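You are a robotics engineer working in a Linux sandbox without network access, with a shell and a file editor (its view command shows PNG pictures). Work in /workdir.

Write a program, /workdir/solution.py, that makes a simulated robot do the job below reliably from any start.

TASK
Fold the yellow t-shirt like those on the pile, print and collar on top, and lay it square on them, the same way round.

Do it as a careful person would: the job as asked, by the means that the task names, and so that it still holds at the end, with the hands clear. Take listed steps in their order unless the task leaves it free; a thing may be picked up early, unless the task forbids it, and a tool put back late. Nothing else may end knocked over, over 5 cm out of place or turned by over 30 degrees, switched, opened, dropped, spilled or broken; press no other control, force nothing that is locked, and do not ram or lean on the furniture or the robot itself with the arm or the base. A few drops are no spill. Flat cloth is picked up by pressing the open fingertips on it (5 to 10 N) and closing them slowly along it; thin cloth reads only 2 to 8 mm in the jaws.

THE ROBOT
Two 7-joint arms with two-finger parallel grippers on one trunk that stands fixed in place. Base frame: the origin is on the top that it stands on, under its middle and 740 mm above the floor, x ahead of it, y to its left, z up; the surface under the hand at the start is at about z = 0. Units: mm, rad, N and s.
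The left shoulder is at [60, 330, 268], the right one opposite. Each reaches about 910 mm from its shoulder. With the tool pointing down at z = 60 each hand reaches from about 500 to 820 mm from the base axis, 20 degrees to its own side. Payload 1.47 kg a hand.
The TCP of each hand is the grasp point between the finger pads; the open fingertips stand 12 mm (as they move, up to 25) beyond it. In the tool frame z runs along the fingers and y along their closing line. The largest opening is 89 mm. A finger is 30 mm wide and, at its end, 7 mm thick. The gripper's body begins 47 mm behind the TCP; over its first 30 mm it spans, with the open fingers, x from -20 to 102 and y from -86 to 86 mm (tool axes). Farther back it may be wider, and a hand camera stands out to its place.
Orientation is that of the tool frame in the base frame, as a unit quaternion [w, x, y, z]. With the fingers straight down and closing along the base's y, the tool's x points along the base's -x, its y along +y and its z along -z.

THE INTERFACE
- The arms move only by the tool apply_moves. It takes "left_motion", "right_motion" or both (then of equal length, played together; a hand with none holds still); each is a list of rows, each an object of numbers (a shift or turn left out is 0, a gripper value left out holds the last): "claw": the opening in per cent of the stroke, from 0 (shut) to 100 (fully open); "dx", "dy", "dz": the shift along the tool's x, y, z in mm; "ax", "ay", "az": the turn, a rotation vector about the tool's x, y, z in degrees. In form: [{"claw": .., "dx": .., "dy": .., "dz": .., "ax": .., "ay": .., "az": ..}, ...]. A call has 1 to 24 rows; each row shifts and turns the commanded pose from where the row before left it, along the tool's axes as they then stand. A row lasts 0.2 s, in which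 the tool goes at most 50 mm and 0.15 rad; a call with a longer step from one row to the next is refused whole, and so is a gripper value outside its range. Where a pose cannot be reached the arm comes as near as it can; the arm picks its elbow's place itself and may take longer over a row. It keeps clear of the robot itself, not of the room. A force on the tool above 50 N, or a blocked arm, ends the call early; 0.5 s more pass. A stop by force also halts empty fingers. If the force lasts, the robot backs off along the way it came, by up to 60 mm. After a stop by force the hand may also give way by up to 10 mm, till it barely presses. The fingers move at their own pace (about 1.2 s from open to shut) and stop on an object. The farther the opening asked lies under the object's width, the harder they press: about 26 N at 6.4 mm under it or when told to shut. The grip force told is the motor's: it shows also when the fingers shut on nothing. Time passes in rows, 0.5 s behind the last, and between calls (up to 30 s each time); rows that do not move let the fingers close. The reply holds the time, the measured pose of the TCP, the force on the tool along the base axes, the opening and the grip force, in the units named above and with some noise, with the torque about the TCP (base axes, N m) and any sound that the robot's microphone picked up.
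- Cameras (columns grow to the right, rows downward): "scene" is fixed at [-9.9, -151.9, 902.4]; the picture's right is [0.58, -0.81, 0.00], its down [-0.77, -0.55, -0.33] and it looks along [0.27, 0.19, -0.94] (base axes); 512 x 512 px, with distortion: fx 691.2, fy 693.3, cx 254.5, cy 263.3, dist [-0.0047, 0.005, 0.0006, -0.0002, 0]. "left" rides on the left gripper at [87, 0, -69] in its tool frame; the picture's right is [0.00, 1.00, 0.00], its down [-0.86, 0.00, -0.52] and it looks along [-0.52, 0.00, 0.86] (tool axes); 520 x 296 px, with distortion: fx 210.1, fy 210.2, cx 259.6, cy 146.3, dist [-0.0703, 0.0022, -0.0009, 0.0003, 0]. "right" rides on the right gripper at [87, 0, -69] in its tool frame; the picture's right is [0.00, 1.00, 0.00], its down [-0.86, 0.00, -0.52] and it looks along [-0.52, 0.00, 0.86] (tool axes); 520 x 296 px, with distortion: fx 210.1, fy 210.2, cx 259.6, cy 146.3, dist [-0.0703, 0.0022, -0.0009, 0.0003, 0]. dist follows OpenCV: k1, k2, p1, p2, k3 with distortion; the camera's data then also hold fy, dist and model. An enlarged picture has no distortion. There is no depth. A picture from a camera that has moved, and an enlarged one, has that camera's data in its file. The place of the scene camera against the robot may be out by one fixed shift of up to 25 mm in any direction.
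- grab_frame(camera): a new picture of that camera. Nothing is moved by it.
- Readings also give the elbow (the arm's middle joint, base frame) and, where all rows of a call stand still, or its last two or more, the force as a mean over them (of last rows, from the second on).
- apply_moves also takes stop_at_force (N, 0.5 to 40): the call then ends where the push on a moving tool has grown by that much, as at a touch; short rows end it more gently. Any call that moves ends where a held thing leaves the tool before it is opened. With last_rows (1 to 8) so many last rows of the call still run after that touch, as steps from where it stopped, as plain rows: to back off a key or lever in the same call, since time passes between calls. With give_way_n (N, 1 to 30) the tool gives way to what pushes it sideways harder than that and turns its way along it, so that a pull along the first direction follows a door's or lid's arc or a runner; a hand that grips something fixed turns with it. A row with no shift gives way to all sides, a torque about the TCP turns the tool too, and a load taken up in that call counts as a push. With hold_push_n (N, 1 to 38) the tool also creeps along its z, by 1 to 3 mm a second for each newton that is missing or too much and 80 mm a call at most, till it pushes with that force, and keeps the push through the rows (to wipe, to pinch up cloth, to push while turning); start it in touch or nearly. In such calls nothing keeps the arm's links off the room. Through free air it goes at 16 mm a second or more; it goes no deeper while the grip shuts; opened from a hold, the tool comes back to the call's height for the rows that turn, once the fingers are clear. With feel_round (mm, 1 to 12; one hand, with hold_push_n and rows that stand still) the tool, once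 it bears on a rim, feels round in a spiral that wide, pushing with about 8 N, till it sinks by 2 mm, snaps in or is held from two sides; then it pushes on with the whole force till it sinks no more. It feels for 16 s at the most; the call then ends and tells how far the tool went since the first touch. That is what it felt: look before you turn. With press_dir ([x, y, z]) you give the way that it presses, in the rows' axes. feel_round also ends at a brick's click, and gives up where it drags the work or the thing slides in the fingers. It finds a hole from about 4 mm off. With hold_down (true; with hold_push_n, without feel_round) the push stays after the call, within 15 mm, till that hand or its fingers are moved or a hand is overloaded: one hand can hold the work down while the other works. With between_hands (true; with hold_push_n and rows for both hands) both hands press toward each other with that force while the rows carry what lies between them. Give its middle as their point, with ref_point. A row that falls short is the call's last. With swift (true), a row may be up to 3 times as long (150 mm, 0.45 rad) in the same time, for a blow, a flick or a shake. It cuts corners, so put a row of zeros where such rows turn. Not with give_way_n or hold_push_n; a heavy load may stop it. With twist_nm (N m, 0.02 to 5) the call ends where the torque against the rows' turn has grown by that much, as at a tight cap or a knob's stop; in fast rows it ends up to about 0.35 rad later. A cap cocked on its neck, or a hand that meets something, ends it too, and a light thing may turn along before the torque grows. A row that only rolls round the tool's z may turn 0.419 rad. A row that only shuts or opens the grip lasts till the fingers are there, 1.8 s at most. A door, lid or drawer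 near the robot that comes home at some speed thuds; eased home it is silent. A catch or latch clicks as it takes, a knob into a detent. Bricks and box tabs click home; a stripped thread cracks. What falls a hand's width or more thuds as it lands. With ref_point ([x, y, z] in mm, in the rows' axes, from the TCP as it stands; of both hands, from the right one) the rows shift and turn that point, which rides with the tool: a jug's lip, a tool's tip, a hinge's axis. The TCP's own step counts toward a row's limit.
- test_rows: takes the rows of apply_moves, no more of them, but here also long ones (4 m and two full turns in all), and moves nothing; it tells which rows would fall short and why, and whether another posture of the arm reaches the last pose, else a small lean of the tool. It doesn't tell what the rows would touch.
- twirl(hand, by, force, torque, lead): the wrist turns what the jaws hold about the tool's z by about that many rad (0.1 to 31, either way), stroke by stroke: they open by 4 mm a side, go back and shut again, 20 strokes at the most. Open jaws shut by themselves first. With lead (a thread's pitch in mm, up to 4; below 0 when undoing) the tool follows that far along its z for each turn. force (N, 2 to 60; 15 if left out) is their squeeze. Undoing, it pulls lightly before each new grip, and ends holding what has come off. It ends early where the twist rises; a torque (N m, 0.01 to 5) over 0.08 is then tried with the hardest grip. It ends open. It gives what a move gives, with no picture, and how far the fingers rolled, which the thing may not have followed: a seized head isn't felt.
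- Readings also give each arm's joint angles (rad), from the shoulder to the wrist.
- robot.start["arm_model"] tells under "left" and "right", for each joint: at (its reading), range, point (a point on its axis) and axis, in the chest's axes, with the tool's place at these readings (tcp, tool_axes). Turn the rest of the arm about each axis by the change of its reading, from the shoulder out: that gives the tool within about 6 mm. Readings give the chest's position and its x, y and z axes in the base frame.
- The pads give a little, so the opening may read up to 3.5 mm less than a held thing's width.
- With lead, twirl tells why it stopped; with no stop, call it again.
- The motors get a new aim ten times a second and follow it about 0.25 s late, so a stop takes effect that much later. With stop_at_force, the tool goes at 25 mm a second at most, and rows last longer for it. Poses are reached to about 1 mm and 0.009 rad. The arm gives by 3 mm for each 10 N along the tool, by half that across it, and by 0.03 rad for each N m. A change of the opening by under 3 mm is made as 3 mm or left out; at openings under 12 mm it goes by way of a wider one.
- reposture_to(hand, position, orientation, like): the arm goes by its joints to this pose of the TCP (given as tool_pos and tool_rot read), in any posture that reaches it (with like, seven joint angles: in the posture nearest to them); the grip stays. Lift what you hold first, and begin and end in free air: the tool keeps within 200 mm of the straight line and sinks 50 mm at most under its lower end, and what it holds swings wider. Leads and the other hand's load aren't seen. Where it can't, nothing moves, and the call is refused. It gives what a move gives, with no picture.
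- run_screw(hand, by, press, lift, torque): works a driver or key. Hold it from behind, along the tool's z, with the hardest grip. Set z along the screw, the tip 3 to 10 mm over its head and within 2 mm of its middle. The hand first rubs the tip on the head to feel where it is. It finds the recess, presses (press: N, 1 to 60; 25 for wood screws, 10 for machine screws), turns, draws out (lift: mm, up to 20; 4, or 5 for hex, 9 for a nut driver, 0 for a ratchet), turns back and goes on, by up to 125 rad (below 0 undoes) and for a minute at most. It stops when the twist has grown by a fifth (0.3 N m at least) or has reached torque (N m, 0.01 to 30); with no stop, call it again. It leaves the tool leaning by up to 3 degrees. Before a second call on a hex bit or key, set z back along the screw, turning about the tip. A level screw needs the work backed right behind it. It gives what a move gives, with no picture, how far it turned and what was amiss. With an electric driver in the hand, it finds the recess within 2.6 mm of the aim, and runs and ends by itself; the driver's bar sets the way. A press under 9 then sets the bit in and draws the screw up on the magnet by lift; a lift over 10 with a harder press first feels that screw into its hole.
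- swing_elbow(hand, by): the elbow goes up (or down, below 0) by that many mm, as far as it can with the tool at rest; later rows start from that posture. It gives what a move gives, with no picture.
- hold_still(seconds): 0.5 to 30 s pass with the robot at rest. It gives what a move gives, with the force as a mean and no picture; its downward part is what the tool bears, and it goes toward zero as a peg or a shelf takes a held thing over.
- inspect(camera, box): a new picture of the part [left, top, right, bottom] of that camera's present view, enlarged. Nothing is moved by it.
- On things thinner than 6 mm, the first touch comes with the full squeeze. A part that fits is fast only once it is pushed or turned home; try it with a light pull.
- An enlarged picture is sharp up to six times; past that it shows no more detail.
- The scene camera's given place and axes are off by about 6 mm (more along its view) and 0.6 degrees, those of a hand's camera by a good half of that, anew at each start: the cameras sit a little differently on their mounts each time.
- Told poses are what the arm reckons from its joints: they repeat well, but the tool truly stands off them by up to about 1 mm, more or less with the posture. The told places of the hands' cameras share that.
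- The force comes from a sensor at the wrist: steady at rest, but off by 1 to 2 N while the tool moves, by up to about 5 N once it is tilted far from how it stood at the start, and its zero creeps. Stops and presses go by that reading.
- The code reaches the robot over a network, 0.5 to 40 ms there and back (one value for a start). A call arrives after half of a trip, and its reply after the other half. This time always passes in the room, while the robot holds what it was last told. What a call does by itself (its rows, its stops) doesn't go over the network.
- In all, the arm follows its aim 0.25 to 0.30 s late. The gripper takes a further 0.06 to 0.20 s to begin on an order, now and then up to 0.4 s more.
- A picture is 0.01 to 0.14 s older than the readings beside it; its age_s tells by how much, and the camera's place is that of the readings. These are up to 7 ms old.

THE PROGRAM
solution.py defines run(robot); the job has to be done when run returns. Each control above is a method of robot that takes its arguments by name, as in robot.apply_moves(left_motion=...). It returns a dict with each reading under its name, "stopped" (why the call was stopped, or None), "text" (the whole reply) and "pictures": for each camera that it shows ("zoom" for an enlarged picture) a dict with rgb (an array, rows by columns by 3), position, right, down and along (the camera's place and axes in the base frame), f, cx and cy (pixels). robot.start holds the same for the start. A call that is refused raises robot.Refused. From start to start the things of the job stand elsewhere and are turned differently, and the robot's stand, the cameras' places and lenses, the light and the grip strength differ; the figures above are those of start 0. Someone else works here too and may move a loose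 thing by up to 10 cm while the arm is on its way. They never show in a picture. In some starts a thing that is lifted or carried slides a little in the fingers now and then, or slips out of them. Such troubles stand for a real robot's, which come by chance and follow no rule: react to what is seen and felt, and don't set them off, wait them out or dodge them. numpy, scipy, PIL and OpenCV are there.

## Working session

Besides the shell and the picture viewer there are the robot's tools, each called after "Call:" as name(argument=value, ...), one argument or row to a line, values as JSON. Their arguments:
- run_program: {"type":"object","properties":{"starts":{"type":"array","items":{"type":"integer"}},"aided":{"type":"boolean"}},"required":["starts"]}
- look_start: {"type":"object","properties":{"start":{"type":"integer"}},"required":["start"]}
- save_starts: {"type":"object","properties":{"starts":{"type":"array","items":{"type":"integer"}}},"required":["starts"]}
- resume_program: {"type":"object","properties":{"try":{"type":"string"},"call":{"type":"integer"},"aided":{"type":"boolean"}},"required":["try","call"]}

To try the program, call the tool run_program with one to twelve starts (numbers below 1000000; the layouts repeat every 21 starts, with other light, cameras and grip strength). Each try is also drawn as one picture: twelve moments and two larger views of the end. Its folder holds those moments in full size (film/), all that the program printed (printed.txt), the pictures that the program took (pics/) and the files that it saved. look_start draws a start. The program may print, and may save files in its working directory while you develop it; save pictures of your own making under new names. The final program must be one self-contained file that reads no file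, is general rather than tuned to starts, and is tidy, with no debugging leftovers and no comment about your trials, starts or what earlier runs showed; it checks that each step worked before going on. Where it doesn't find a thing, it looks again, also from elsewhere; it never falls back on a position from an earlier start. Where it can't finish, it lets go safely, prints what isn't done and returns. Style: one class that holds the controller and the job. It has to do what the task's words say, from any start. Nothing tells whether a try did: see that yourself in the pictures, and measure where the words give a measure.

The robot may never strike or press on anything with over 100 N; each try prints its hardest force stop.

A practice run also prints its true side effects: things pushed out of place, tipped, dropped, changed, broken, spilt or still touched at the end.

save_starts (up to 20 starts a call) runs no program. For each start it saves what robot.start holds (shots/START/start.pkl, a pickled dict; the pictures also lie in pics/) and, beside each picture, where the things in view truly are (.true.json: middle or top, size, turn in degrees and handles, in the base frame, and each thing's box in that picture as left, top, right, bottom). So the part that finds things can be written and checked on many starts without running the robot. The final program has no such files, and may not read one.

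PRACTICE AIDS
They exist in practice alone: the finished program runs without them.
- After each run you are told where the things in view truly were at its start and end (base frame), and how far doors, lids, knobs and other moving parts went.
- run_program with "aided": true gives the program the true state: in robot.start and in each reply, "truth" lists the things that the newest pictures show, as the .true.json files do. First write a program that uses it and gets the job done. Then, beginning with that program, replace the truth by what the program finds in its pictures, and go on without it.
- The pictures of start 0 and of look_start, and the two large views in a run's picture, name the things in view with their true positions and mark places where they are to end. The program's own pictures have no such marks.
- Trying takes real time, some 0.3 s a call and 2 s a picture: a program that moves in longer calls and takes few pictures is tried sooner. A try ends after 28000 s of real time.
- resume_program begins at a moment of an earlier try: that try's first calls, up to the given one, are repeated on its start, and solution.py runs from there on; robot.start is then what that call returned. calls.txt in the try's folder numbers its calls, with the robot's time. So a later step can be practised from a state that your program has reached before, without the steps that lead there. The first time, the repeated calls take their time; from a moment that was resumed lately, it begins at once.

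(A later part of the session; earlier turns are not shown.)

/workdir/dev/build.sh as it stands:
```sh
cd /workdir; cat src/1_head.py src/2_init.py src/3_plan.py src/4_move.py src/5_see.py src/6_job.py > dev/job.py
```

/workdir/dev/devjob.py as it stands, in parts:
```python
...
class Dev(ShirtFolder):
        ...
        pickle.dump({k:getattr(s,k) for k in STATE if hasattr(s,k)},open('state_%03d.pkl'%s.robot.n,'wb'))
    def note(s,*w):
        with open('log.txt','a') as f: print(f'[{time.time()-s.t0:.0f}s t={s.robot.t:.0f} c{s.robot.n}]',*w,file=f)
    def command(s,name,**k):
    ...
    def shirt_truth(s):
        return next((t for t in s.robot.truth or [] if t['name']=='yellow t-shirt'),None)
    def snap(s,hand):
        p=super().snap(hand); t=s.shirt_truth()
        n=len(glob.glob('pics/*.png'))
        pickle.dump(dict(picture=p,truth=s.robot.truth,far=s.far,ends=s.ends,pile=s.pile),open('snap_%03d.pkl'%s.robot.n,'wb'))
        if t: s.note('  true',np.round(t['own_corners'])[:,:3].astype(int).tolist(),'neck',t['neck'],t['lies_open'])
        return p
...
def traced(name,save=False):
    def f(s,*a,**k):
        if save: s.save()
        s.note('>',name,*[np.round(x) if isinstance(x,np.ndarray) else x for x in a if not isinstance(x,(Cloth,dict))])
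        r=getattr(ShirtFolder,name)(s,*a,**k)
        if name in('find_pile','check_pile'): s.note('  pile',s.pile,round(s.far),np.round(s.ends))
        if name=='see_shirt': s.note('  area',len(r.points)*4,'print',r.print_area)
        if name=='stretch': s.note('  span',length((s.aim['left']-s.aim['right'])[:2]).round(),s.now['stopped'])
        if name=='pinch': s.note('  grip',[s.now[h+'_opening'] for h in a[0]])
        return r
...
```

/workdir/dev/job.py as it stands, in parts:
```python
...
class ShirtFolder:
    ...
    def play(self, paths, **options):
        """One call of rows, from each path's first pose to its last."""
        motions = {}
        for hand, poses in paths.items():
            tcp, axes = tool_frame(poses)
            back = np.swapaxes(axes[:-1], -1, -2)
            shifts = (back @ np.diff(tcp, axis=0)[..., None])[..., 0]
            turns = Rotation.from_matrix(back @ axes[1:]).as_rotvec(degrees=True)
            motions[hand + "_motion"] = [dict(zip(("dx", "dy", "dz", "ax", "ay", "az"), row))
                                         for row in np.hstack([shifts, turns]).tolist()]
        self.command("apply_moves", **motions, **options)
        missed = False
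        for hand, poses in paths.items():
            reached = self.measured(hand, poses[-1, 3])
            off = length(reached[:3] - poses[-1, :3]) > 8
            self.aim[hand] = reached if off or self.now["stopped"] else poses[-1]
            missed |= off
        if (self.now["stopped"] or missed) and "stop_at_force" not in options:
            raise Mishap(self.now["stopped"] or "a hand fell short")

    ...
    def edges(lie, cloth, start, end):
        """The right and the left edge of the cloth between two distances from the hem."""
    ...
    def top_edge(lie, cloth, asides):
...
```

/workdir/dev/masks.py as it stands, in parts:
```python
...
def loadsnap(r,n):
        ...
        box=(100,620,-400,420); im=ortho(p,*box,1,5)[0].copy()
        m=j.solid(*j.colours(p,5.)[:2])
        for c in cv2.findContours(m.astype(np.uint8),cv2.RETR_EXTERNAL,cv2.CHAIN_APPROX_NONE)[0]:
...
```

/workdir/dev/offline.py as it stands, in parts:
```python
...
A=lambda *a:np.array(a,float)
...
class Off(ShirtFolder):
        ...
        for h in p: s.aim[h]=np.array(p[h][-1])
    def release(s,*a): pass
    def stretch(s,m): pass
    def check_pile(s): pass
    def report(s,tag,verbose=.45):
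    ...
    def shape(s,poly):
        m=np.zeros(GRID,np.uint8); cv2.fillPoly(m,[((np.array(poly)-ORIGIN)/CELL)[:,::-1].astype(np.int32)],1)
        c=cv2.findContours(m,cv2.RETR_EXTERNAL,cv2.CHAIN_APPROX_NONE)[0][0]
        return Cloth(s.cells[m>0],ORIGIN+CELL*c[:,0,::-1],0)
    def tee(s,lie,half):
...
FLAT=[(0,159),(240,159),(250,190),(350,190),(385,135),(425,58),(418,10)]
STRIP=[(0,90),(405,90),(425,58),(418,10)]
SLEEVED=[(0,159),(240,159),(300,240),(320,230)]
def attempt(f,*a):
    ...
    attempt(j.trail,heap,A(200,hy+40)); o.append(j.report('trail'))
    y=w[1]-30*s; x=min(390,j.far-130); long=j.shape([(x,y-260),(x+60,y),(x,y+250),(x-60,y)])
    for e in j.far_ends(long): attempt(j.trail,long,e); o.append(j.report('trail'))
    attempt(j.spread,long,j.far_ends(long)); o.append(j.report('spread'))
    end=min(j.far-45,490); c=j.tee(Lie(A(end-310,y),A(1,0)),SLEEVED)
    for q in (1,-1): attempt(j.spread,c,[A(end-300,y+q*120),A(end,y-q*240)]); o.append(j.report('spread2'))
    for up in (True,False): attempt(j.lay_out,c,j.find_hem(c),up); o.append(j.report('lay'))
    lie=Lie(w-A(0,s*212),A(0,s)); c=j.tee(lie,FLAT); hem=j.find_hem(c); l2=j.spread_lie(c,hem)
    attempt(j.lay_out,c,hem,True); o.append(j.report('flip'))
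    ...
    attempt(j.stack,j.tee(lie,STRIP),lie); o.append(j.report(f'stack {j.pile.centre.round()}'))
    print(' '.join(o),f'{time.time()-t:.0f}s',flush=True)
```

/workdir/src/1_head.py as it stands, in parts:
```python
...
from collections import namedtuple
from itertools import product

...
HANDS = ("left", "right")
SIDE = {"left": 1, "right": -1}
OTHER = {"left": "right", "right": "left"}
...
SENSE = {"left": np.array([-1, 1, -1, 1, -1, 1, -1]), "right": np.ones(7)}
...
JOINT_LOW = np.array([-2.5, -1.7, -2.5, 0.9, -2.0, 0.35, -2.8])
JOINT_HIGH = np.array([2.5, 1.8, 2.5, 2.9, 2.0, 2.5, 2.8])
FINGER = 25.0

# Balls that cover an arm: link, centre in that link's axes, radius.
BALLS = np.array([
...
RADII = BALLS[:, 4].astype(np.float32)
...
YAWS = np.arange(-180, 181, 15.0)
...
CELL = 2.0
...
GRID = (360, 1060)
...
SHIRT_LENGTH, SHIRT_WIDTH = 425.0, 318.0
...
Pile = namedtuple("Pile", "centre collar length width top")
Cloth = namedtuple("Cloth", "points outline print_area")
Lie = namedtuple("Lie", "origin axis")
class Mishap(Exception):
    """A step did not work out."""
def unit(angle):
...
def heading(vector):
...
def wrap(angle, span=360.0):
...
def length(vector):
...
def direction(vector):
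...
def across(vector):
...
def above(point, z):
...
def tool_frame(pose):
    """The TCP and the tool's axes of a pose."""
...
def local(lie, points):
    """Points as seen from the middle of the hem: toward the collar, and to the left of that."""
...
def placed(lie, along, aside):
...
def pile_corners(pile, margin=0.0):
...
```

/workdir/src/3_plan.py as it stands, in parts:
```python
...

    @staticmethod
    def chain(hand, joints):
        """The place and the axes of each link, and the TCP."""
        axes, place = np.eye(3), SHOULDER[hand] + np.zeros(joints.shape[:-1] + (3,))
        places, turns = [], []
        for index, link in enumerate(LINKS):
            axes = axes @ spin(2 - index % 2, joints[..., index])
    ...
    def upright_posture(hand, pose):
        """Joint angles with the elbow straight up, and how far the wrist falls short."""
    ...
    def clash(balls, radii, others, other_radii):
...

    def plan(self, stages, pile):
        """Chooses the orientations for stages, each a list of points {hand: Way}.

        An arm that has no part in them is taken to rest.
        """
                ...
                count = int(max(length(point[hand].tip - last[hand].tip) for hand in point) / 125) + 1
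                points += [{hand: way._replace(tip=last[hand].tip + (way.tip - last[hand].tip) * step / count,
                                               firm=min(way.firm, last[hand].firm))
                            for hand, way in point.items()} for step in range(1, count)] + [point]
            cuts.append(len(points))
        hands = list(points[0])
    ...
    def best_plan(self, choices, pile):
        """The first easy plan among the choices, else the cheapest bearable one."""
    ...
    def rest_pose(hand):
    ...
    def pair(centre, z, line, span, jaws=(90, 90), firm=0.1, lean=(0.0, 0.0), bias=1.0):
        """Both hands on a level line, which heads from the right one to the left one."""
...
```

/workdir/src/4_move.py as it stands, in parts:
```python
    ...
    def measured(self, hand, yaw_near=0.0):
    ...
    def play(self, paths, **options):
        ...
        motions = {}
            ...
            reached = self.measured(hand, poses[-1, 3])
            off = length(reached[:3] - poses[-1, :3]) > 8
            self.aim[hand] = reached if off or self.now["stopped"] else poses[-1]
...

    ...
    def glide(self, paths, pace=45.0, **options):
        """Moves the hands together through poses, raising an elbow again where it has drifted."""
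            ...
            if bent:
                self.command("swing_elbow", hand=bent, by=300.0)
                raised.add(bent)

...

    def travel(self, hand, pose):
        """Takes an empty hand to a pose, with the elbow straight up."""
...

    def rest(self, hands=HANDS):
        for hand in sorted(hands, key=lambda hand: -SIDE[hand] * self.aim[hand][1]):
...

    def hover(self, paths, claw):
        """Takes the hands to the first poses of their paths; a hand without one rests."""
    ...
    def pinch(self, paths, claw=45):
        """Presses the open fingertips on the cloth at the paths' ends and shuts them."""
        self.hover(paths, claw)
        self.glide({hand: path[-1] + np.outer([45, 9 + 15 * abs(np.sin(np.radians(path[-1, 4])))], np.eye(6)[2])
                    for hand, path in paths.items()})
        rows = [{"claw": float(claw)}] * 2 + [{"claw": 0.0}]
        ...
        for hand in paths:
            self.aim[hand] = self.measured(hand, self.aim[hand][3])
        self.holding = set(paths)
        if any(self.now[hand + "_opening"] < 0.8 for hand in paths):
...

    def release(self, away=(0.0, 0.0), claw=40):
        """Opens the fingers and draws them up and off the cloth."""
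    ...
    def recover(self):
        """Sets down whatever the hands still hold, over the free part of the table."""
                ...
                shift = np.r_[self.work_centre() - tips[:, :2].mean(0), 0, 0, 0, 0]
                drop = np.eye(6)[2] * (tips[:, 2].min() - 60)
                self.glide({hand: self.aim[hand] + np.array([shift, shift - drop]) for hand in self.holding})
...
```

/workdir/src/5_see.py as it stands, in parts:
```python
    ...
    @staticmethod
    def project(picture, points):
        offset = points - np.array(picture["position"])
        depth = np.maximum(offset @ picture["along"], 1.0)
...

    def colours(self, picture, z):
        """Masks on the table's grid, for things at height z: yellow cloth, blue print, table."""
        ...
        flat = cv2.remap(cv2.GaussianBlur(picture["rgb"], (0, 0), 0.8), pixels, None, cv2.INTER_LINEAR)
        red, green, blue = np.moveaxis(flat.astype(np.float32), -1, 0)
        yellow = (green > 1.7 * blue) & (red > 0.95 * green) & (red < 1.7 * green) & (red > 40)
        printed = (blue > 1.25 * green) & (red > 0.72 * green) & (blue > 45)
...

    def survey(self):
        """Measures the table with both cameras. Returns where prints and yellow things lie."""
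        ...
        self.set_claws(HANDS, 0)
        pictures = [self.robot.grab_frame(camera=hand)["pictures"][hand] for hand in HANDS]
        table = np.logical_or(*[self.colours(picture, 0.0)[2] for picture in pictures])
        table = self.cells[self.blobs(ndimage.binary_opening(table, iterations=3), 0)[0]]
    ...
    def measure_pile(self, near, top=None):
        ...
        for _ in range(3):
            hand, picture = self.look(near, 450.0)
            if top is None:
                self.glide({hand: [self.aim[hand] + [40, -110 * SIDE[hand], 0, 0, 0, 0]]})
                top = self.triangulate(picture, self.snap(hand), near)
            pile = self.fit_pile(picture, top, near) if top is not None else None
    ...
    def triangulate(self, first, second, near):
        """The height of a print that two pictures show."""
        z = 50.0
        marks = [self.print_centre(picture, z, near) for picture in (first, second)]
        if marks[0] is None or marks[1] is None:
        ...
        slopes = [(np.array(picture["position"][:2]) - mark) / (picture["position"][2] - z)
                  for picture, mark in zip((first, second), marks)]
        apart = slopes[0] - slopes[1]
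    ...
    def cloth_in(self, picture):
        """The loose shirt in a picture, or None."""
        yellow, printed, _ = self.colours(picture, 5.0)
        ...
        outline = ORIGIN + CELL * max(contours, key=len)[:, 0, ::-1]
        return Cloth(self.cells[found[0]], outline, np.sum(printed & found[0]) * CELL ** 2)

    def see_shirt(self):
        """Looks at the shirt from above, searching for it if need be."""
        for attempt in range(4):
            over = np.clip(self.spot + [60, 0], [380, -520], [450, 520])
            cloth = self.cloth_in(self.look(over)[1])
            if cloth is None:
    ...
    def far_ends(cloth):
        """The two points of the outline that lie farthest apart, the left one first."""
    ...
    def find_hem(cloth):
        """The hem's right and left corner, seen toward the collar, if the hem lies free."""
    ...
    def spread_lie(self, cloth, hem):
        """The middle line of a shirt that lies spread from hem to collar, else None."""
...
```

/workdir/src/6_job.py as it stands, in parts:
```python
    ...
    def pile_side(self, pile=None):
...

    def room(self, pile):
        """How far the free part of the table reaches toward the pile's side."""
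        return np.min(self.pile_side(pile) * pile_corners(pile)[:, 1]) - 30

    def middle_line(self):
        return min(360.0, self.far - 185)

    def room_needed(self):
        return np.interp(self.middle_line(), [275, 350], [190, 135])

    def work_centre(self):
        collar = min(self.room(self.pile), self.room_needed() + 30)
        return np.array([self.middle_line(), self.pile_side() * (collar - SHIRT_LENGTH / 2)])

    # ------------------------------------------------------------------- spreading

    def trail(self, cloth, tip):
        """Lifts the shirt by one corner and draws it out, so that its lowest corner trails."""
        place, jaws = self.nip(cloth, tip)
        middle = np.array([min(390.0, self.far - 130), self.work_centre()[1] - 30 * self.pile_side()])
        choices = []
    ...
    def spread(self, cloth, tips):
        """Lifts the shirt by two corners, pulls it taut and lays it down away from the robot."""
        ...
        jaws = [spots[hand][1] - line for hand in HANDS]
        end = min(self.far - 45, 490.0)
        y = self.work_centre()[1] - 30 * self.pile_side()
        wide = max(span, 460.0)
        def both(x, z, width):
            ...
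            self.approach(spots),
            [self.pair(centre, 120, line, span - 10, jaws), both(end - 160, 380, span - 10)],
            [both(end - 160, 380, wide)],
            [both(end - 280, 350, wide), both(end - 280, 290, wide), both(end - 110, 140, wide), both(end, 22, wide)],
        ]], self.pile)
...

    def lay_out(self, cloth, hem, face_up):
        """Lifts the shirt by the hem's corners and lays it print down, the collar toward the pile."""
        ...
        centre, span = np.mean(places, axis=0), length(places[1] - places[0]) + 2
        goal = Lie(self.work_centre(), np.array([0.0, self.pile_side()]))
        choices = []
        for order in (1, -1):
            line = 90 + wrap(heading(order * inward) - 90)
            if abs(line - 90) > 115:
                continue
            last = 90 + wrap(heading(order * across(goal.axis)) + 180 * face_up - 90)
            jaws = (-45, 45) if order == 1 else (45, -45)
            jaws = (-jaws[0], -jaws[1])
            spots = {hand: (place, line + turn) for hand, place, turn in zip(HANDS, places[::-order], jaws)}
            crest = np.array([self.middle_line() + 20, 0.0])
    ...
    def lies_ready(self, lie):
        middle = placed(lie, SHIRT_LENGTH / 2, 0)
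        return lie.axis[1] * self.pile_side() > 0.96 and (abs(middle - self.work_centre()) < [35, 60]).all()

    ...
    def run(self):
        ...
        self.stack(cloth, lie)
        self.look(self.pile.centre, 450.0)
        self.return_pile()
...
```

```bash
cd /workdir; python3 - <<'EOF'
import re
def sub(f,a,b):
    s=open(f).read(); assert s.count(a)==1,(f,a,s.count(a)); open(f,'w').write(s.replace(a,b))
def between(f,a,b,new):
    s=open(f).read(); i=s.index(a); k=s.index(b,i); open(f,'w').write(s[:i]+new+s[k:])
sub('src/1_head.py','"points outline print_area"','"points outline printed"')
sub('src/3_plan.py','''                points += [{hand: way._replace(tip=last[hand].tip + (way.tip - last[hand].tip) * step / count,
                                               firm=min(way.firm, last[hand].firm))
                            for hand, way in point.items()} for step in range(1, count)] + [point]
''','''                points += [{hand: self.part_way(last[hand], way, step / count) for hand, way in point.items()}
                           for step in range(1, count)] + [point]
''')
sub('src/3_plan.py','''    def plan(self, stages, pile):''','''    @staticmethod
    def part_way(start, end, share):
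        return end._replace(tip=start.tip + share * (end.tip - start.tip), firm=min(start.firm, end.firm),
                            jaws=start.jaws + share * wrap(end.jaws - start.jaws, 180))

    def plan(self, stages, pile):''')
sub('src/3_plan.py','''    @staticmethod
    def approach(''','''    def wheel(self, centres, z, lines, span, jaws):
        """Both hands going from one centre to another while their line turns."""
        count = int(max(abs(lines[1] - lines[0]) / 30, length(centres[1] - centres[0]) / 125)) + 2
        return [self.pair(centre, z, line, span, jaws)
                for centre, line in zip(np.linspace(*centres, count), np.linspace(*lines, count))]

    @staticmethod
    def approach(''')
sub('src/4_move.py','''poses[-1, :3]) > 8''','''poses[-1, :3]) > 20''')
sub('src/4_move.py','''                self.command("swing_elbow", hand=bent, by=300.0)
''','''                with suppress(Mishap):
                    self.reposture(bent, self.aim[bent])
''')
sub('src/1_head.py','from itertools','from contextlib import suppress\nfrom itertools')
between('src/4_move.py','    def travel(','    def rest(','''    def reposture(self, hand, pose):
        """Takes a hand to a pose by its joints, with the elbow straight up."""
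        tcp, axes = tool_frame(pose)
        *vector, w = Rotation.from_matrix(axes).as_quat().tolist()
        self.command("reposture_to", hand=hand, position=tcp.tolist(), orientation=[w, *vector],
                     like=(self.upright_posture(hand, pose)[0] * SENSE[hand]).tolist())
        self.aim[hand] = self.measured(hand, pose[3])
        if self.now["stopped"]:
            raise Mishap(self.now["stopped"])

    def travel(self, hand, pose):
        """Takes an empty hand to a pose, by way of its rest if something is in the way."""
        if length(self.aim[hand][:3] - pose[:3]) < 2 and length(wrap(self.aim[hand][3:] - pose[3:])) < 2:
            return
        rest = self.rest_pose(hand)
        way = self.balls(hand, np.linspace(self.joints(hand), self.upright_posture(hand, pose)[0], 12))
        strain = self.strain((JOINT_LOW + JOINT_HIGH) / 2, way, 0, self.pile)
        if strain.max() > max(strain[0], strain[-1]) + 0.3 and not np.allclose(pose, rest):
            self.reposture(hand, rest)
        self.reposture(hand, pose)

''')
sub('src/4_move.py','''            self.aim[hand] = self.measured(hand, self.aim[hand][3])
        self.holding''','''            self.aim[hand] = self.measured(hand, self.aim[hand][3]) - 3.5 * UP
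        self.holding''')
sub('src/4_move.py',"np.eye(6)[2])\n","UP)\n")
sub('src/4_move.py',"drop = np.eye(6)[2] *","drop = UP *")
sub('src/1_head.py','FINGER = 25.0\n','FINGER = 25.0\nUP = np.eye(6)[2]\n')
# seeing
between('src/5_see.py','    def colours(','        red, green','''    def colours(self, view, z):
        """Masks on the table's grid, for things at height z: yellow cloth, blue print, table.

        Of the pictures in a view, a later one counts wherever it shows the place.
        """
        flat = np.zeros(GRID + (3,), np.float32)
        for picture in view:
            pixels = self.project(picture, np.dstack([self.cells, np.full(GRID, z)])).astype(np.float32)
            shown = ((pixels > 1) & (pixels < np.array(picture["rgb"].shape[1::-1]) - 2)).all(-1)
            flat[shown] = cv2.remap(cv2.GaussianBlur(picture["rgb"], (0, 0), 0.7), pixels, None, cv2.INTER_LINEAR)[shown]
''')
sub('src/5_see.py','np.moveaxis(flat.astype(np.float32), -1, 0)','np.moveaxis(flat, -1, 0)')
sub('src/5_see.py','(green > 1.7 * blue) & (red > 0.95 * green)','(green > 1.6 * blue) & (red > 0.9 * green)')
between('src/5_see.py','    def snap(','    def survey(','''    def snap(self, hand, target):
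        """A view from a hand's camera: its whole picture, and the part round a target enlarged."""
        wide = self.robot.grab_frame(camera=hand)["pictures"][hand]
        size = np.array(wide["rgb"].shape[1::-1])
        corner = np.clip(self.project(wide, target) - 0.3 * size, 0, 0.4 * size)
        box = np.r_[corner, corner + 0.6 * size].astype(int).tolist()
        return [wide, self.robot.inspect(camera=hand, box=box)["pictures"]["zoom"]]

    def look(self, target, ahead, height):
        """Brings a hand's camera over a target, or somewhat ahead of it. Returns the hand and its view."""
        choices = []
        for hand in HANDS:
            poses = np.array([[0, 0, 0, yaw, pitch, 0] for yaw in YAWS for pitch in (-12, -18, -24)], float)
            poses[:, :3] = above(target + [ahead, 0, 0], height) - tool_frame(poses)[1] @ [87, 0, -69 - FINGER]
            joints, short = self.upright_posture(hand, poses)
            balls = self.balls(hand, joints)
            other = self.balls(OTHER[hand], self.upright_posture(OTHER[hand], self.rest_pose(OTHER[hand]))[0])
            costs = 10 * (self.strain(joints, balls, short, self.pile) + self.clash(balls, RADII, other, RADII))
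            costs += abs(poses[:, 3]) / 30 - poses[:, 4] / 12 - SIDE[hand] * target[1] / 2000
            choices.append((costs.min(), hand, poses[costs.argmin()]))
        _, hand, pose = min(choices, key=lambda choice: choice[0])
        self.hover({hand: [pose]}, 100)
        return hand, self.snap(hand, target)

''')
s=open('src/5_see.py').read()
s=s.replace('pictures = [self.robot.grab_frame(camera=hand)["pictures"][hand] for hand in HANDS]','views = [[self.robot.grab_frame(camera=hand)["pictures"][hand]] for hand in HANDS]')
i=s.index('    def survey(')
t=s[i:].replace('for picture in pictures','for view in views').replace('picture["position"]','view[0]["position"]').replace('(picture,','(view,').replace('self, picture','self, view').replace('for picture in (first','for view in (first').replace('for picture, mark','for view, mark').replace('hand, picture = self.look(near, 450.0)','hand, view = self.look(above(near, top or 50), 0, 470.0)').replace('self.snap(hand), near','self.snap(hand, above(near, 50)), near').replace('two pictures show','two views show').replace('in a picture, or','in a view, or')
t=t.replace('np.sum(printed & found[0]) * CELL ** 2)','self.cells[printed & found[0]])')
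t=t.replace('''            over = np.clip(self.spot + [60, 0], [380, -520], [450, 520])
            cloth = self.cloth_in(self.look(over)[1])''','''            over = above([self.middle_line(), np.clip(self.spot[1], -520, 520)], 0)
            cloth = self.cloth_in(self.look(over, 90, 590.0)[1])''')
open('src/5_see.py','w').write(s[:i]+t)
# job
between('src/6_job.py','    def room(','    # ------------------------------------------------------------------- spreading','''    def room(self, pile):
        """How far the free part of the table reaches toward the pile's side."""
        return np.min(self.pile_side(pile) * pile_corners(pile)[:, 1]) - 50

    def middle_line(self):
        return min(360.0, self.far - 185)

    def room_needed(self):
        return np.interp(self.middle_line(), [275, 350], [170, 135])

    def work_centre(self):
        """The middle of the place where the shirt is folded."""
        end = min(self.room(self.pile), SHIRT_LENGTH / 2)
        return np.array([self.middle_line(), self.pile_side() * (end - SHIRT_LENGTH / 2)])

    def wide_centre(self, reach):
        """The y about which the shirt may reach that far to either side."""
        return self.pile_side() * min(self.room(self.pile) - reach, 0)

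''')
sub('src/6_job.py',"self.work_centre()[1] - 30 * self.pile_side()])","self.wide_centre(285)])")
sub('src/6_job.py',"y = self.work_centre()[1] - 30 * self.pile_side()","y = self.wide_centre(245)")
between('src/6_job.py','    def lay_out(','    def note(','''    def laying(self, hem, face_up):
        """The ways to lift the shirt by its hem and lay it print down across the table."""
        body = -across(direction(hem[1] - hem[0]))
        inward = across(body)
        places = [hem[0] + 15 * (body + inward), hem[1] + 15 * (body - inward)]
        places = [np.minimum(place, [self.far - 15, np.inf]) for place in places]
        centre, span = np.mean(places, axis=0), length(places[1] - places[0]) - 2
        choices = []
        for order, last in product((1, -1), (0, 180)):
            line = 90 + wrap(heading(order * inward) - 90)
            if abs(line - 90) > 115 or abs(line - last) > 125:
                continue
            goal = Lie(self.work_centre(), across(unit(last)) * order * (1 if face_up else -1))
            jaws = (45, -45)
            spots = {hand: (place, line + turn * order) for hand, place, turn in zip(HANDS, places[::-order], jaws)}
            jaws = (45 * order, -45 * order)
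            crest = np.clip(centre + 170 * body, [330, -200], [420, 200])
            lift = [self.pair(centre + 35 * body, 120, line, span, jaws),
                    self.pair((centre + 35 * body + crest) / 2, 330, line, span, jaws)]
            turn = self.wheel((crest, placed(goal, SHIRT_LENGTH / 2 + 30, 0)), 455, (line, last), span, jaws)
            lay = [self.pair(placed(goal, SHIRT_LENGTH / 2 - back, 0), z, last, span, jaws)
                   for back, z in ((-30, 425), (-10, 390), (175, 225), (305, 90), (375, 30))]
            lay.append(self.pair(placed(goal, 15 - SHIRT_LENGTH / 2, 0), 16, last, span, jaws, 0.3, 0.2 * goal.axis))
            cost = abs(line - last) + abs(line - 90) - 10 * goal.axis[1] * self.pile_side()
            choices.append((cost, [self.approach(spots), lift + turn[:1], turn[1:], lay]))
        return [stages for _, stages in sorted(choices, key=lambda choice: choice[0])]

    def lay_out(self, hem, face_up):
        grasp, lift, turn, lay = self.best_plan(self.laying(hem, face_up), self.pile)
        self.pinch(grasp)
        self.glide(lift, 40)
        self.glide(turn, 30)
        self.command("hold_still", seconds=1.5)
        self.glide(lay, 34)
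        self.release(8 * direction(lay["left"][-1, :2] - lay["left"][0, :2]))
        self.spot = self.work_centre()

    @staticmethod
    def sleeve_tips(cloth, held):
        """The tips of both sleeves, of a shirt that was laid down by a sleeve and a hem's corner."""
        lie = Lie(np.mean(held, axis=0), across(direction(held[0] - held[1])))
        free = cloth.outline[local(lie, cloth.outline)[:, 0].argmax()]
        end = max(held, key=lambda place: length(place - free))
        return [free, cloth.outline[(cloth.outline @ (end - free)).argmax()]]

    def flatten(self):
        """Works on the shirt until it lies spread and print down. Returns the cloth and its lie."""
        trails, spreads, held, face_up = 0, 0, [], False
        for _ in range(22):
            cloth = self.see_shirt()
            hem = self.find_hem(cloth)
            ends = self.far_ends(cloth)
            shows_print = len(cloth.printed) * CELL ** 2 > 150
            try:
                if hem:
                    lie = self.spread_lie(cloth, hem)
                    if lie and not shows_print and self.lies_ready(lie):
                        return cloth, lie
                    self.lay_out(hem, shows_print or face_up)
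                    trails, spreads, held, face_up = 0, 0, [], False
                elif 0 < spreads < 3:
                    held = self.spread(cloth, self.sleeve_tips(cloth, held))
                    spreads, face_up = spreads + 1, not shows_print
                elif trails >= 2 and length(ends[0] - ends[1]) > 440:
                    held = self.spread(cloth, ends)
                    trails, spreads = 0, 1
                else:
                    origin = held[0] if len(held) == 1 else cloth.points.mean(0)
                    held = [self.trail(cloth, cloth.outline[length(cloth.outline - origin).argmax()])]
                    trails, spreads = trails + 1, 0
            except Mishap as mishap:
                self.note(mishap)
                self.recover()
        raise Mishap("the shirt would not lie flat")

    def lies_ready(self, lie):
        middle = placed(lie, SHIRT_LENGTH / 2, 0)
        return abs(lie.axis[1]) > 0.96 and (abs(middle - self.work_centre()) < [35, 60]).all()

''')
s=open('src/6_job.py').read().replace('self.look(self.pile.centre, 450.0)','self.look(above(self.pile.centre, 80), 0, 470.0)'); open('src/6_job.py','w').write(s)
s=open('dev/devjob.py').read().replace("def snap(s,hand):\n        p=super().snap(hand)","def snap(s,hand,*a):\n        p=super().snap(hand,*a)").replace("r.print_area","len(r.printed)*4").replace("dict(picture=p,","dict(picture=p[-1],view=p,"); open('dev/devjob.py','w').write(s)
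s=open('dev/offline.py').read()
s=s.replace("ORIGIN+CELL*c[:,0,::-1],0)","ORIGIN+CELL*c[:,0,::-1],[])").replace("attempt(j.lay_out,c,","attempt(j.lay_out,").replace("def release(s,*a): pass","def release(s,*a): pass\n    def command(s,*a,**k): pass").replace("y=w[1]-30*s;","y=j.wide_centre(285);").replace("end=min(j.far-45,490);","end=min(j.far-45,490); y=j.wide_centre(245);")
i=s.index("    lie=Lie(w-A(0,s*212)"); k=s.index("    print(' '.join(o)")
s=s[:i]+'''    for d in (-s,s):
        lie=Lie(w-A(0,d*212),A(0,d)); c=j.tee(lie,FLAT); hem=j.find_hem(c); l2=j.spread_lie(c,hem)
        attempt(j.lay_out,hem,True); o.append(j.report('\\n flip'))
        for q in (1,-1): attempt(j.fold_side,c,l2,q,89); o.append(j.report('fold'))
        attempt(j.stack,j.tee(lie,STRIP),lie); o.append(j.report(f'stack {j.pile.centre.round()}'))
'''+s[k:]
open('dev/offline.py','w').write(s)
EOF
bash dev/build.sh; (python3 dev/offline.py 4 19 > tmp/o1 2>&1 &) ; python3 dev/offline.py 0 15; sleep 2; cat tmp/o1
```

```text
MISHAP the arms cannot reach
MISHAP the arms cannot reach
== 0 work [360.  -0.] trail:0/0.00 trail:0/0.00 trail:0/0.00 spread:9/0.78
   left strain 0.78 at [270 232 365 -82   6   6] q [-0.61 -0.82 -0.    2.24  0.15  1.71  0.85] short 0 rear -147 front 328
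   right strain 0.78 at [ 270 -232  365   82    6   -6] q [ 0.61 -0.82  0.    2.24 -0.15  1.71 -0.85] short 0 rear -147 front 328
   gap 204 [17, 15, 15] [210 232 290 -75  12  12] [ 209 -232  290   75   12  -12]
   spread2:4/0.28 spread2:4/0.25 lay:8/0.02 lay:9/0.01 
 flip:4/0.02 fold:3/0.01 fold:4/0.02 stack [ 293. -329.]:68/4.87,11/0.14,0/0.00,0/0.01,0/0.00,20/1.10 
 flip:5/0.03 fold:4/0.02 fold:3/0.01 stack [ 293. -329.]:18/0.10,18/0.10 15s
MISHAP the arms cannot reach
== 15 work [277.   0.] trail:1/0.00 trail:0/0.00 trail:0/0.00 spread:0/0.00 spread2:1/0.00 spread2:1/0.00 lay:22/0.40,24/0.42 lay:22/0.42,21/0.40 
 flip:5/0.01 fold:4/0.02 fold:9/0.16 stack [293. 352.]:47/1.19,15/0.03,0/0.00,26/0.66,7/0.12,0/0.00,36/1.19 
 flip:5/0.02 fold:9/0.16 fold:4/0.02 stack [293. 352.]:25/0.16,25/0.16 20s
== 4 work [360.   -48.98] trail:0/0.00 trail:0/0.00 trail:0/0.00 spread:1/0.00 spread2:2/0.02 spread2:2/0.00 lay:13/0.33,14/0.33 lay:14/0.33,18/0.33 
 flip:5/0.07 fold:4/0.02 fold:3/0.01 stack [351. 310.]:20/0.35,20/0.35 
 flip:4/0.01 fold:5/0.07 fold:3/0.02 stack [351. 310.]:11/0.01,11/0.01 14s
MISHAP the arms cannot reach
MISHAP the arms cannot reach
MISHAP the arms cannot reach
== 19 bring [287. 339.]:15/0.03,0/0.00,0/0.00,0/0.00 work [277.   -32.55] trail:0/0.00 trail:0/0.00 trail:1/0.04 spread:1/0.04 spread2:36/3.56
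   left strain 0.01 at [126  54   0 -37   0   0] q [-1.33 -0.13 -0.    2.91 -0.    0.36 -0.68] short 0 rear -18 front 220
   right strain 3.56 at [ 137 -295  320 -111   -6    0] q [ 0.38 -1.26  0.    2.48 -0.08  1.99  2.29] short 11 rear -246 front 217
   gap 250 [5, 11, 0] [129  51 120 -37   0   0] [ 406 -280  120  -71    0    0]
   spread2:65/6.20
   left strain 0.00 at [ 409  151  110 -107    0    0] q [-0.47 -0.12 -0.    2.46 -0.    0.8   1.41] short 0 rear -18 front 474
   right strain 6.20 at [ 137 -295  320   73    6    0] q [ 0.31 -1.26  0.    2.48 -0.09  1.98 -1.01] short 15 rear -252 front 222
   gap 192 [11, 15, 15] [331 148 250 -87   0   0] [ 193 -230  250   53    0    0]
   lay:22/0.48,28/0.76
   left strain 0.13 at [120  77   0  45   0   0] q [-1.33 -0.21 -0.    2.99  0.    0.36 -2.12] short 0 rear -18 front 207
   right strain 0.48 at [ 120 -211    0  105   24    0] q [ 1.37 -0.34  0.    3.07 -0.25  0.81 -0.25] short 0 rear -18 front 177
   gap 33 [38, 4, 9] [420 209 425 -45   0   0] [133 209 425  45 -12   0]
   lay:26/0.76,22/0.48
   left strain 0.13 at [120  77   0  45   0   0] q [-1.33 -0.21 -0.    2.99  0.    0.36 -2.12] short 0 rear -18 front 207
   right strain 0.48 at [ 120 -211    0  105   24    0] q [ 1.37 -0.34  0.    3.07 -0.25  0.81 -0.25] short 0 rear -18 front 177
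   gap 54 [56, 0, 8] [420 164  16 -45   0   0] [133 164  16  45   0   0]
   
 flip:4/0.00 fold:4/0.00 fold:14/0.17 stack [296. 378.]:34/0.61,13/0.03,357/2.56,229/1.38,17/0.05,2/0.07,0/0.00,2/0.07,36/0.61 
 flip:13/0.08,26/0.75 fold:19/0.37 fold:4/0.03 stack [296. 378.]:18/0.13,18/0.13 23s
```

```bash
cd /workdir; cat > dev/ed.py <<'EOF'
def sub(f,a,b):
    f='/workdir/src/'+f if '/' not in f else f
    s=open(f).read(); assert s.count(a)==1,(f,a,s.count(a)); open(f,'w').write(s.replace(a,b))
def between(f,a,b,new):
    f='/workdir/src/'+f if '/' not in f else f
    s=open(f).read(); i=s.index(a); k=s.index(b,i); open(f,'w').write(s[:i]+new+s[k:])
EOF
python3 - <<'EOF'
import sys; sys.path.insert(0,'dev')
from ed import *
J='6_job.py'
sub(J,"end = min(self.far - 45, 490.0)","end = min(self.far - 35, 515.0)\n        start = max(end - 280, 235.0)")
sub(J,"both(end - 160, 380, span - 10)],\n            [both(end - 160, 380, wide)],","both(350, 380, span - 10)],\n            [both(350, 380, wide)],")
sub(J,"[both(end - 280, 350, wide), both(end - 280, 290, wide), both(end - 110, 140, wide), both(end, 22, wide)]","[both(start, 340, wide), both(start, 295, wide), both(start + 170, 140, wide), both(end, 22, wide)]")
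between(J,"        choices = []\n        for order, last in product","            crest = np.clip(centre + 170",'''        goal = Lie(self.work_centre(), np.array([0.0, self.pile_side()]))
        choices = []
        for order in (1, -1):
            line = 90 + wrap(heading(order * inward) - 90)
            if abs(line - 90) > 115:
                continue
            last = 90 + wrap(heading(order * across(goal.axis)) + 180 * face_up - 90)
            jaws = (45 * order, -45 * order)
            spots = {hand: (place, line + turn) for hand, place, turn in zip(HANDS, places[::-order], jaws)}
''')
sub(J," - 10 * goal.axis[1] * self.pile_side()","")
sub(J,"self.release(8 * direction(lay[\"left\"][-1, :2] - lay[\"left\"][0, :2]))","self.release((0, -8 * self.pile_side()))")
sub(J,"return abs(lie.axis[1]) > 0.96","return lie.axis[1] * self.pile_side() > 0.96")
sub('dev/offline.py',"for d in (-s,s):","for d in (s,):")
sub('dev/offline.py',"end=min(j.far-45,490);","end=min(j.far-35,515);")
sub('dev/offline.py',"c=j.tee(Lie(A(end-310,y),A(1,0)),SLEEVED)","c=j.tee(Lie(A(max(end-300,215),y),A(1,0)),SLEEVED)")
sub('dev/offline.py',"A(end-300,y+q*120)","A(max(end-290,200),y+q*120)")
EOF
bash dev/build.sh; (python3 dev/offline.py 4 19 > tmp/o1 2>&1 &) ; python3 dev/offline.py 0 15; sleep 2; cat tmp/o1
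cat > solution.py <<'EOF'
import sys; sys.path.insert(0,'/workdir/dev')
from devjob import *
class J(Dev):
    def peek(s,tag):
        s.robot.grab_frame(camera='scene'); s.robot.grab_frame(camera='left'); t=s.shirt_truth()
        s.note(tag,t and np.round(t['own_corners']).astype(int).tolist(),t and t['neck'],[s.aim[h].round() for h in HANDS])
    def glide(s,*a,**k):
        super().glide(*a,**k)
        if s.holding: s.peek('after glide')
    def command(s,name,**k):
        super().command(name,**k)
        if name=='hold_still': s.peek('still')
def run(robot):
    j=J(robot,('025',71))
    c=j.see_shirt(); j.lay_out(j.find_hem(c),False); c=j.see_shirt()
EOF
```

```text
== 0 work [360.  -0.] trail:0/0.00 trail:0/0.00 trail:0/0.00 spread:1/0.00 spread2:2/0.08 spread2:2/0.08 lay:8/0.06 lay:9/0.06 
 flip:9/0.02 fold:4/0.02 fold:3/0.01 stack [ 265. -425.]:16/0.16,16/0.16 10s
== 15 work [277.   0.] trail:1/0.00 trail:0/0.00 trail:0/0.00 spread:0/0.00 spread2:0/0.00 spread2:0/0.00 lay:8/0.06 lay:7/0.06 
 flip:10/0.01 fold:9/0.16 fold:4/0.02 stack [290. 512.]:32/0.38,32/0.38 10s
== 4 work [360.   -48.98] trail:0/0.00 trail:0/0.00 trail:0/0.00 spread:1/0.00 spread2:1/0.01 spread2:2/0.02 lay:7/0.03 lay:7/0.03 
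 flip:9/0.02 fold:5/0.07 fold:3/0.02 stack [351. 310.]:11/0.01,11/0.01 11s
```

Call:
resume_program(
  try="025_start4",
  call=71,
  aided=true,
)

```text
start 4: the program ran to its end; ended at 194 s after 31 calls; force stops 0; side effects: none; picture: runs/026_start4/film.png
truly, at the start (base frame, mm): yellow t-shirt middle [306.0, -7.0, 26.0], its own corners (two of the hem, then the upper outer ends) [[288.0, -4.0, 1.0], [331.0, -55.0, 1.0], [358.0, -87.0, 5.0], [229.0, 54.0, 1.0]], the middle of its top edge [326.0, -121.0, 1.0], 24% lying open; folded yellow t-shirt middle [351.0, 310.0, 52.0], turned 89.0 degrees; folded yellow t-shirt middle [344.0, 305.0, 31.0], turned 90.0 degrees; folded yellow t-shirt middle [351.0, 314.0, 10.0], turned 88.0 degrees
truly, at the end (base frame, mm): yellow t-shirt middle [373.0, -34.0, 6.0], its own corners (two of the hem, then the upper outer ends) [[489.0, -247.0, 6.0], [214.0, -239.0, 6.0], [205.0, 48.0, 1.0], [553.0, 12.0, 2.0]], the middle of its top edge [383.0, 160.0, 2.0], 87% lying open; folded yellow t-shirt middle [350.0, 317.0, 52.0], turned 91.0 degrees; folded yellow t-shirt middle [342.0, 311.0, 31.0], turned 92.0 degrees; folded yellow t-shirt middle [350.0, 315.0, 10.0], turned 88.0 degrees
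```

```bash
cd /workdir; cut -c1-260 runs/026*/log.txt; sed -e 's/apply_moves//; s/_motion//g; s/\[[0-9]*s t=/[/' runs/026*/moves.txt | cut -c1-200 | tail -16; python3 dev/snaps.py 026 res=1; cat tmp/o1
```

```text
[1s t=147 c72] > see_shirt
[11s t=154 c77]   true [[208, -213, 2], [220, 68, 5], [481, 155, 17], [490, -334, 19]] neck [424.0, -89.0, 6.0] 0.71
[11s t=154 c77]   area 103556 print 0
[11s t=154 c77] > lay_out [array([ 208., -218.]), array([198.,  60.])] False
[13s t=154 c77]   plan 7/0.02
[13s t=154 c77] > pinch
[42s t=166 c82]   grip [3.3, 3.3]
[75s t=170 c85] after glide [[384, -196, 446], [398, 67, 466], [393, 88, 129], [388, -279, 156]] [433.0, -91.0, 75.0] [array([ 383.,   51.,  455., -133.,    0.,    0.]), array([ 392., -195.,  455.,  -43.,    0.,    0.])]
[104s t=174 c88] after glide [[486, 200, 445], [225, 215, 467], [199, 220, 129], [566, 203, 163]] [392.0, 240.0, 78.0] [array([237., 203., 455., -45.,   0.,   0.]), array([483., 203., 455.,  30., -24.,  12.])]
[117s t=176 c91] still [[486, 200, 444], [226, 215, 467], [204, 214, 129], [563, 171, 165]] [392.0, 228.0, 77.0] [array([237., 203., 455., -45.,   0.,   0.]), array([483., 203., 455.,  30., -24.,  12.])]
[167s t=183 c95] after glide [[484, -244, 8], [225, -224, 27], [205, 48, 1], [553, 12, 2]] [383.0, 160.0, 2.0] [array([ 237., -237.,   16.,  -45.,    0.,    0.]), array([ 483., -237.,   16.,   45.,    0.,    0.])]
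[183s t=187 c97] > see_shirt
[193s t=194 c102]   true [[489, -247, 6], [214, -239, 6], [205, 48, 1], [553, 12, 2]] neck [383.0, 160.0, 2.0] 0.87
[194s t=194 c102]   area 128840 print 0
[154 c75]  {'right': 1} l:[400, 440, 260, 0, 0, 0] F[0.2, 0.4, 0.0] o35.1 q3=-0.0 e-6 r:[384, -78, 481, 0, -12, 0] F[-0.3, 0.0, 0.1] o88.8 q3=0.0 e48  
[158 c78] reposture_to {'hand': 'right'} l:[400, 440, 260, 0, 0, 0] F[0.2, 0.4, 0.1] o35.1 q3=-0.0 e-6 r:[222, -204, 110, -43, 12, -12] F[-0.3, -0.1, 0.0] o88.8 q3=-0.0 e-40  
[161 c79] reposture_to {'hand': 'left'} l:[213, 46, 110, -133, 0, 0] F[0.0, 0.2, -0.3] o35.1 q3=0.0 e32 r:[223, -204, 110, -43, 12, -12] F[-0.5, 0.0, 0.0] o88.8 q3=-0.0 e-39  
[162 c80]  {'left': 1, 'right': 1} l:[214, 47, 110, -133, 0, 0] F[0.1, 0.3, -0.1] o40.5 q3=0.0 e32 r:[223, -204, 110, -43, 12, -12] F[-0.5, -0.1, -0.2] o39.9 q3=-0.0 e-39  
[164 c81]  {'left': 5, 'right': 5} l:[214, 46, 9, -133, 0, 0] F[0.0, 0.6, 0.2] o40.5 q3=0.0 e78 r:[223, -202, 16, -28, 24, 0] F[-0.2, 0.0, -0.2] o39.9 q3=-0.3 e51  
[166 c82]  {'left': 3, 'right': 3, 'hold_push_n': 7.0} l:[215, 45, 2, -133, 0, 0] F[0.1, 0.4, 7.1] o3.3 q3=0.0 e82 r:[220, -200, 7, -28, 24, 0] F[-0.1, 1.5, 6.3] o3.3 q3=-0.3 e58  
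[170 c83]  {'left': 16, 'right': 16} l:[385, 52, 454, -133, 0, 0] F[0.3, -0.3, 0.5] o3.3 q3=-0.2 e94 r:[392, -194, 456, -43, 0, 0] F[-0.5, 0.6, -0.4] o2.7 q3=-0.1 e37  
[174 c86]  {'left': 17, 'right': 17} l:[239, 203, 455, -45, 0, 0] F[1.1, 0.4, -0.1] o3.3 q3=0.0 e-64 r:[482, 204, 455, 30, -24, 12] F[-1.3, -0.4, -0.5] o2.7 q3=0.2 e182  
[176 c89] hold_still {'seconds': 1.5} l:[239, 203, 455, -45, 0, 0] F[0.9, 0.5, 0.0] o3.3 q3=0.0 e-64 r:[482, 204, 454, 30, -24, 12] F[-1.3, -0.4, -0.6] o2.7 q3=0.2 e182  
[183 c92]  {'left': 24, 'right': 24} l:[237, -219, 23, -45, 0, 0] F[0.5, 0.2, 0.2] o3.3 q3=0.4 e180 r:[482, -220, 24, 45, 0, 0] F[-1.2, -0.6, 0.1] o2.7 q3=0.0 e168  
[183 c93]  {'left': 1, 'right': 1} l:[238, -236, 16, -45, 0, 0] F[0.7, 0.0, -0.1] o3.3 q3=0.4 e182 r:[482, -238, 18, 45, 0, 0] F[-1.2, 0.1, 0.0] o2.7 q3=0.0 e171  
[186 c96]  {'left': 3, 'right': 3} l:[238, -236, 15, -45, 0, 0] F[0.1, 0.1, 0.2] o35.1 q3=0.4 e182 r:[483, -238, 18, 45, 0, 0] F[-0.5, -0.1, -0.1] o35.7 q3=0.0 e171  
[187 c97]  {'left': 3, 'right': 3} l:[238, -244, 115, -45, 0, 0] F[0.2, 0.9, 0.6] o35.1 q3=0.5 e166 r:[482, -245, 118, 45, 0, 0] F[-0.9, 0.1, 0.0] o35.7 q3=0.0 e107  
[189 c98] reposture_to {'hand': 'left'} l:[400, 440, 260, 0, 0, 0] F[0.1, 0.1, 0.4] o35.1 q3=-0.0 e-5 r:[482, -244, 118, 45, 0, 0] F[-0.7, 0.0, 0.0] o35.7 q3=0.0 e108  
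[192 c99] reposture_to {'hand': 'right'} l:[400, 440, 260, 0, 0, 0] F[0.0, 0.1, 0.2] o35.1 q3=-0.0 e-5 r:[385, -40, 480, 0, -12, 0] F[-0.7, -0.1, -0.3] o35.7 q3=0.0 e68  
[194 c100]  {'right': 1} l:[400, 440, 260, 0, 0, 0] F[-0.1, 0.3, 0.3] o35.1 q3=-0.0 e-5 r:[385, -40, 480, 0, -12, 0] F[-0.6, 0.0, -0.2] o88.8 q3=0.0 e68  
== 4 work [360.   -48.98] trail:0/0.00 trail:0/0.00 trail:0/0.00 spread:1/0.00 spread2:1/0.01 spread2:2/0.02 lay:7/0.03 lay:7/0.03 
 flip:9/0.02 fold:5/0.07 fold:3/0.02 stack [351. 310.]:11/0.01,11/0.01 11s
== 19 bring [287. 339.]:15/0.03,0/0.00,0/0.00,0/0.00 work [277.   -32.55] trail:0/0.00 trail:0/0.00 trail:1/0.04 spread:1/0.04 spread2:0/0.00 spread2:1/0.00 lay:7/0.02 lay:7/0.02 
 flip:16/0.08,26/0.75 fold:19/0.37 fold:4/0.03 stack [287. 339.]:18/0.13,18/0.13 12s
```

View /workdir/tmp/a.png

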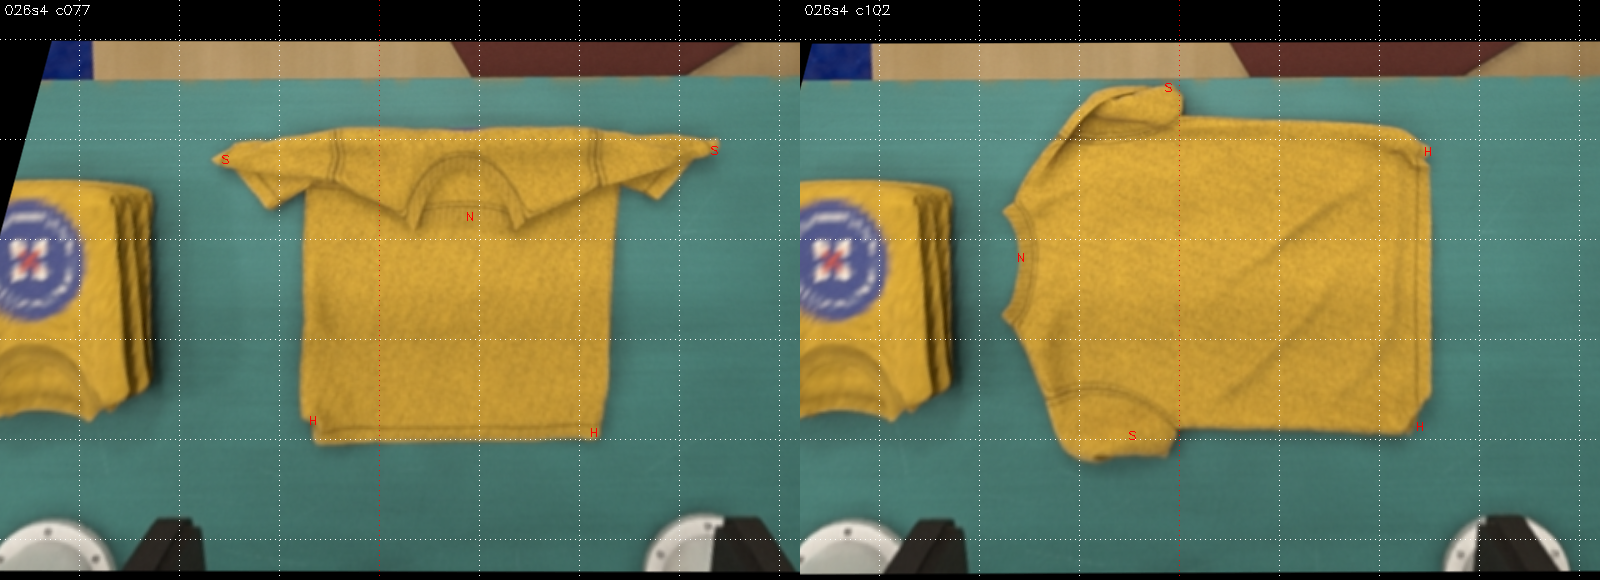

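```bash
cd /workdir; sed -i "s/m=j.solid(\*j.colours(p,5.)/m=j.solid(*j.colours(d.get('view',[p]),5.)/" dev/masks.py; python3 - <<'EOF'
import sys; sys.path.insert(0,'dev')
from masks import *
for r,n in (('026',77),('026',102),('025',90),('025',191),('025',178),('025',61),('025',160)):
    j,d=loadsnap(r,n); c=j.cloth_in(d.get('view',[d['picture']])); h=j.find_hem(c); l=h and j.spread_lie(c,h)
    print(r,n,h,l,l and j.lies_ready(l),len(c.printed))
    if l:
        print(np.array([j.edges(l,c,s,s+20) for s in range(0,420,30)]).T.round(), j.top_edge(l,c,np.arange(-150,151,30)).round())
j,d=loadsnap('025',61); c=j.cloth_in([d['picture']]); print(j.sleeve_tips(c,[A(488,160),A(489,-315)]))
j,d=loadsnap('025',160); c=j.cloth_in([d['picture']]); print(j.sleeve_tips(c,[A(488,160),A(489,-315)]))
EOF
cat runs/026*/calls.txt | tail -8
```

```text
026 77 [array([ 208., -218.]), array([198.,  60.])] None None 0
026 102 [array([ 492., -246.]), array([ 210., -228.])] Lie(origin=array([ 359.46, -237.54]), axis=array([0.05, 1.  ])) True 0
[[-146. -152. -153. -154. -152. -152. -152. -151. -181. -178. -177. -169. -133.  -92.]
 [ 153.  154.  154.  154.  155.  157.  156.  162.  186.  189.  195.  192.  149.   83.]] [352. 370. 393. 405. 406. 396. 401. 409. 387. 374. 360.]
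025 90 [array([ 504., -262.]), array([ 224., -242.])] None None 950
025 191 [array([ 498., -236.]), array([ 208., -268.])] None None 0
025 178 [array([ 232., -222.]), array([214.,  66.])] None None 0
025 61 None None None 891
025 160 None None None 0
[array([224.,  40.]), array([ 514., -320.])]
[array([ 220., -182.]), array([506., 170.])]
95 183.4 s grab_frame
96 185.6 s apply_moves
97 186.8 s apply_moves
98 189.1 s reposture_to
99 192.2 s reposture_to
100 193.8 s apply_moves
101 193.8 s grab_frame
102 193.8 s inspect
```

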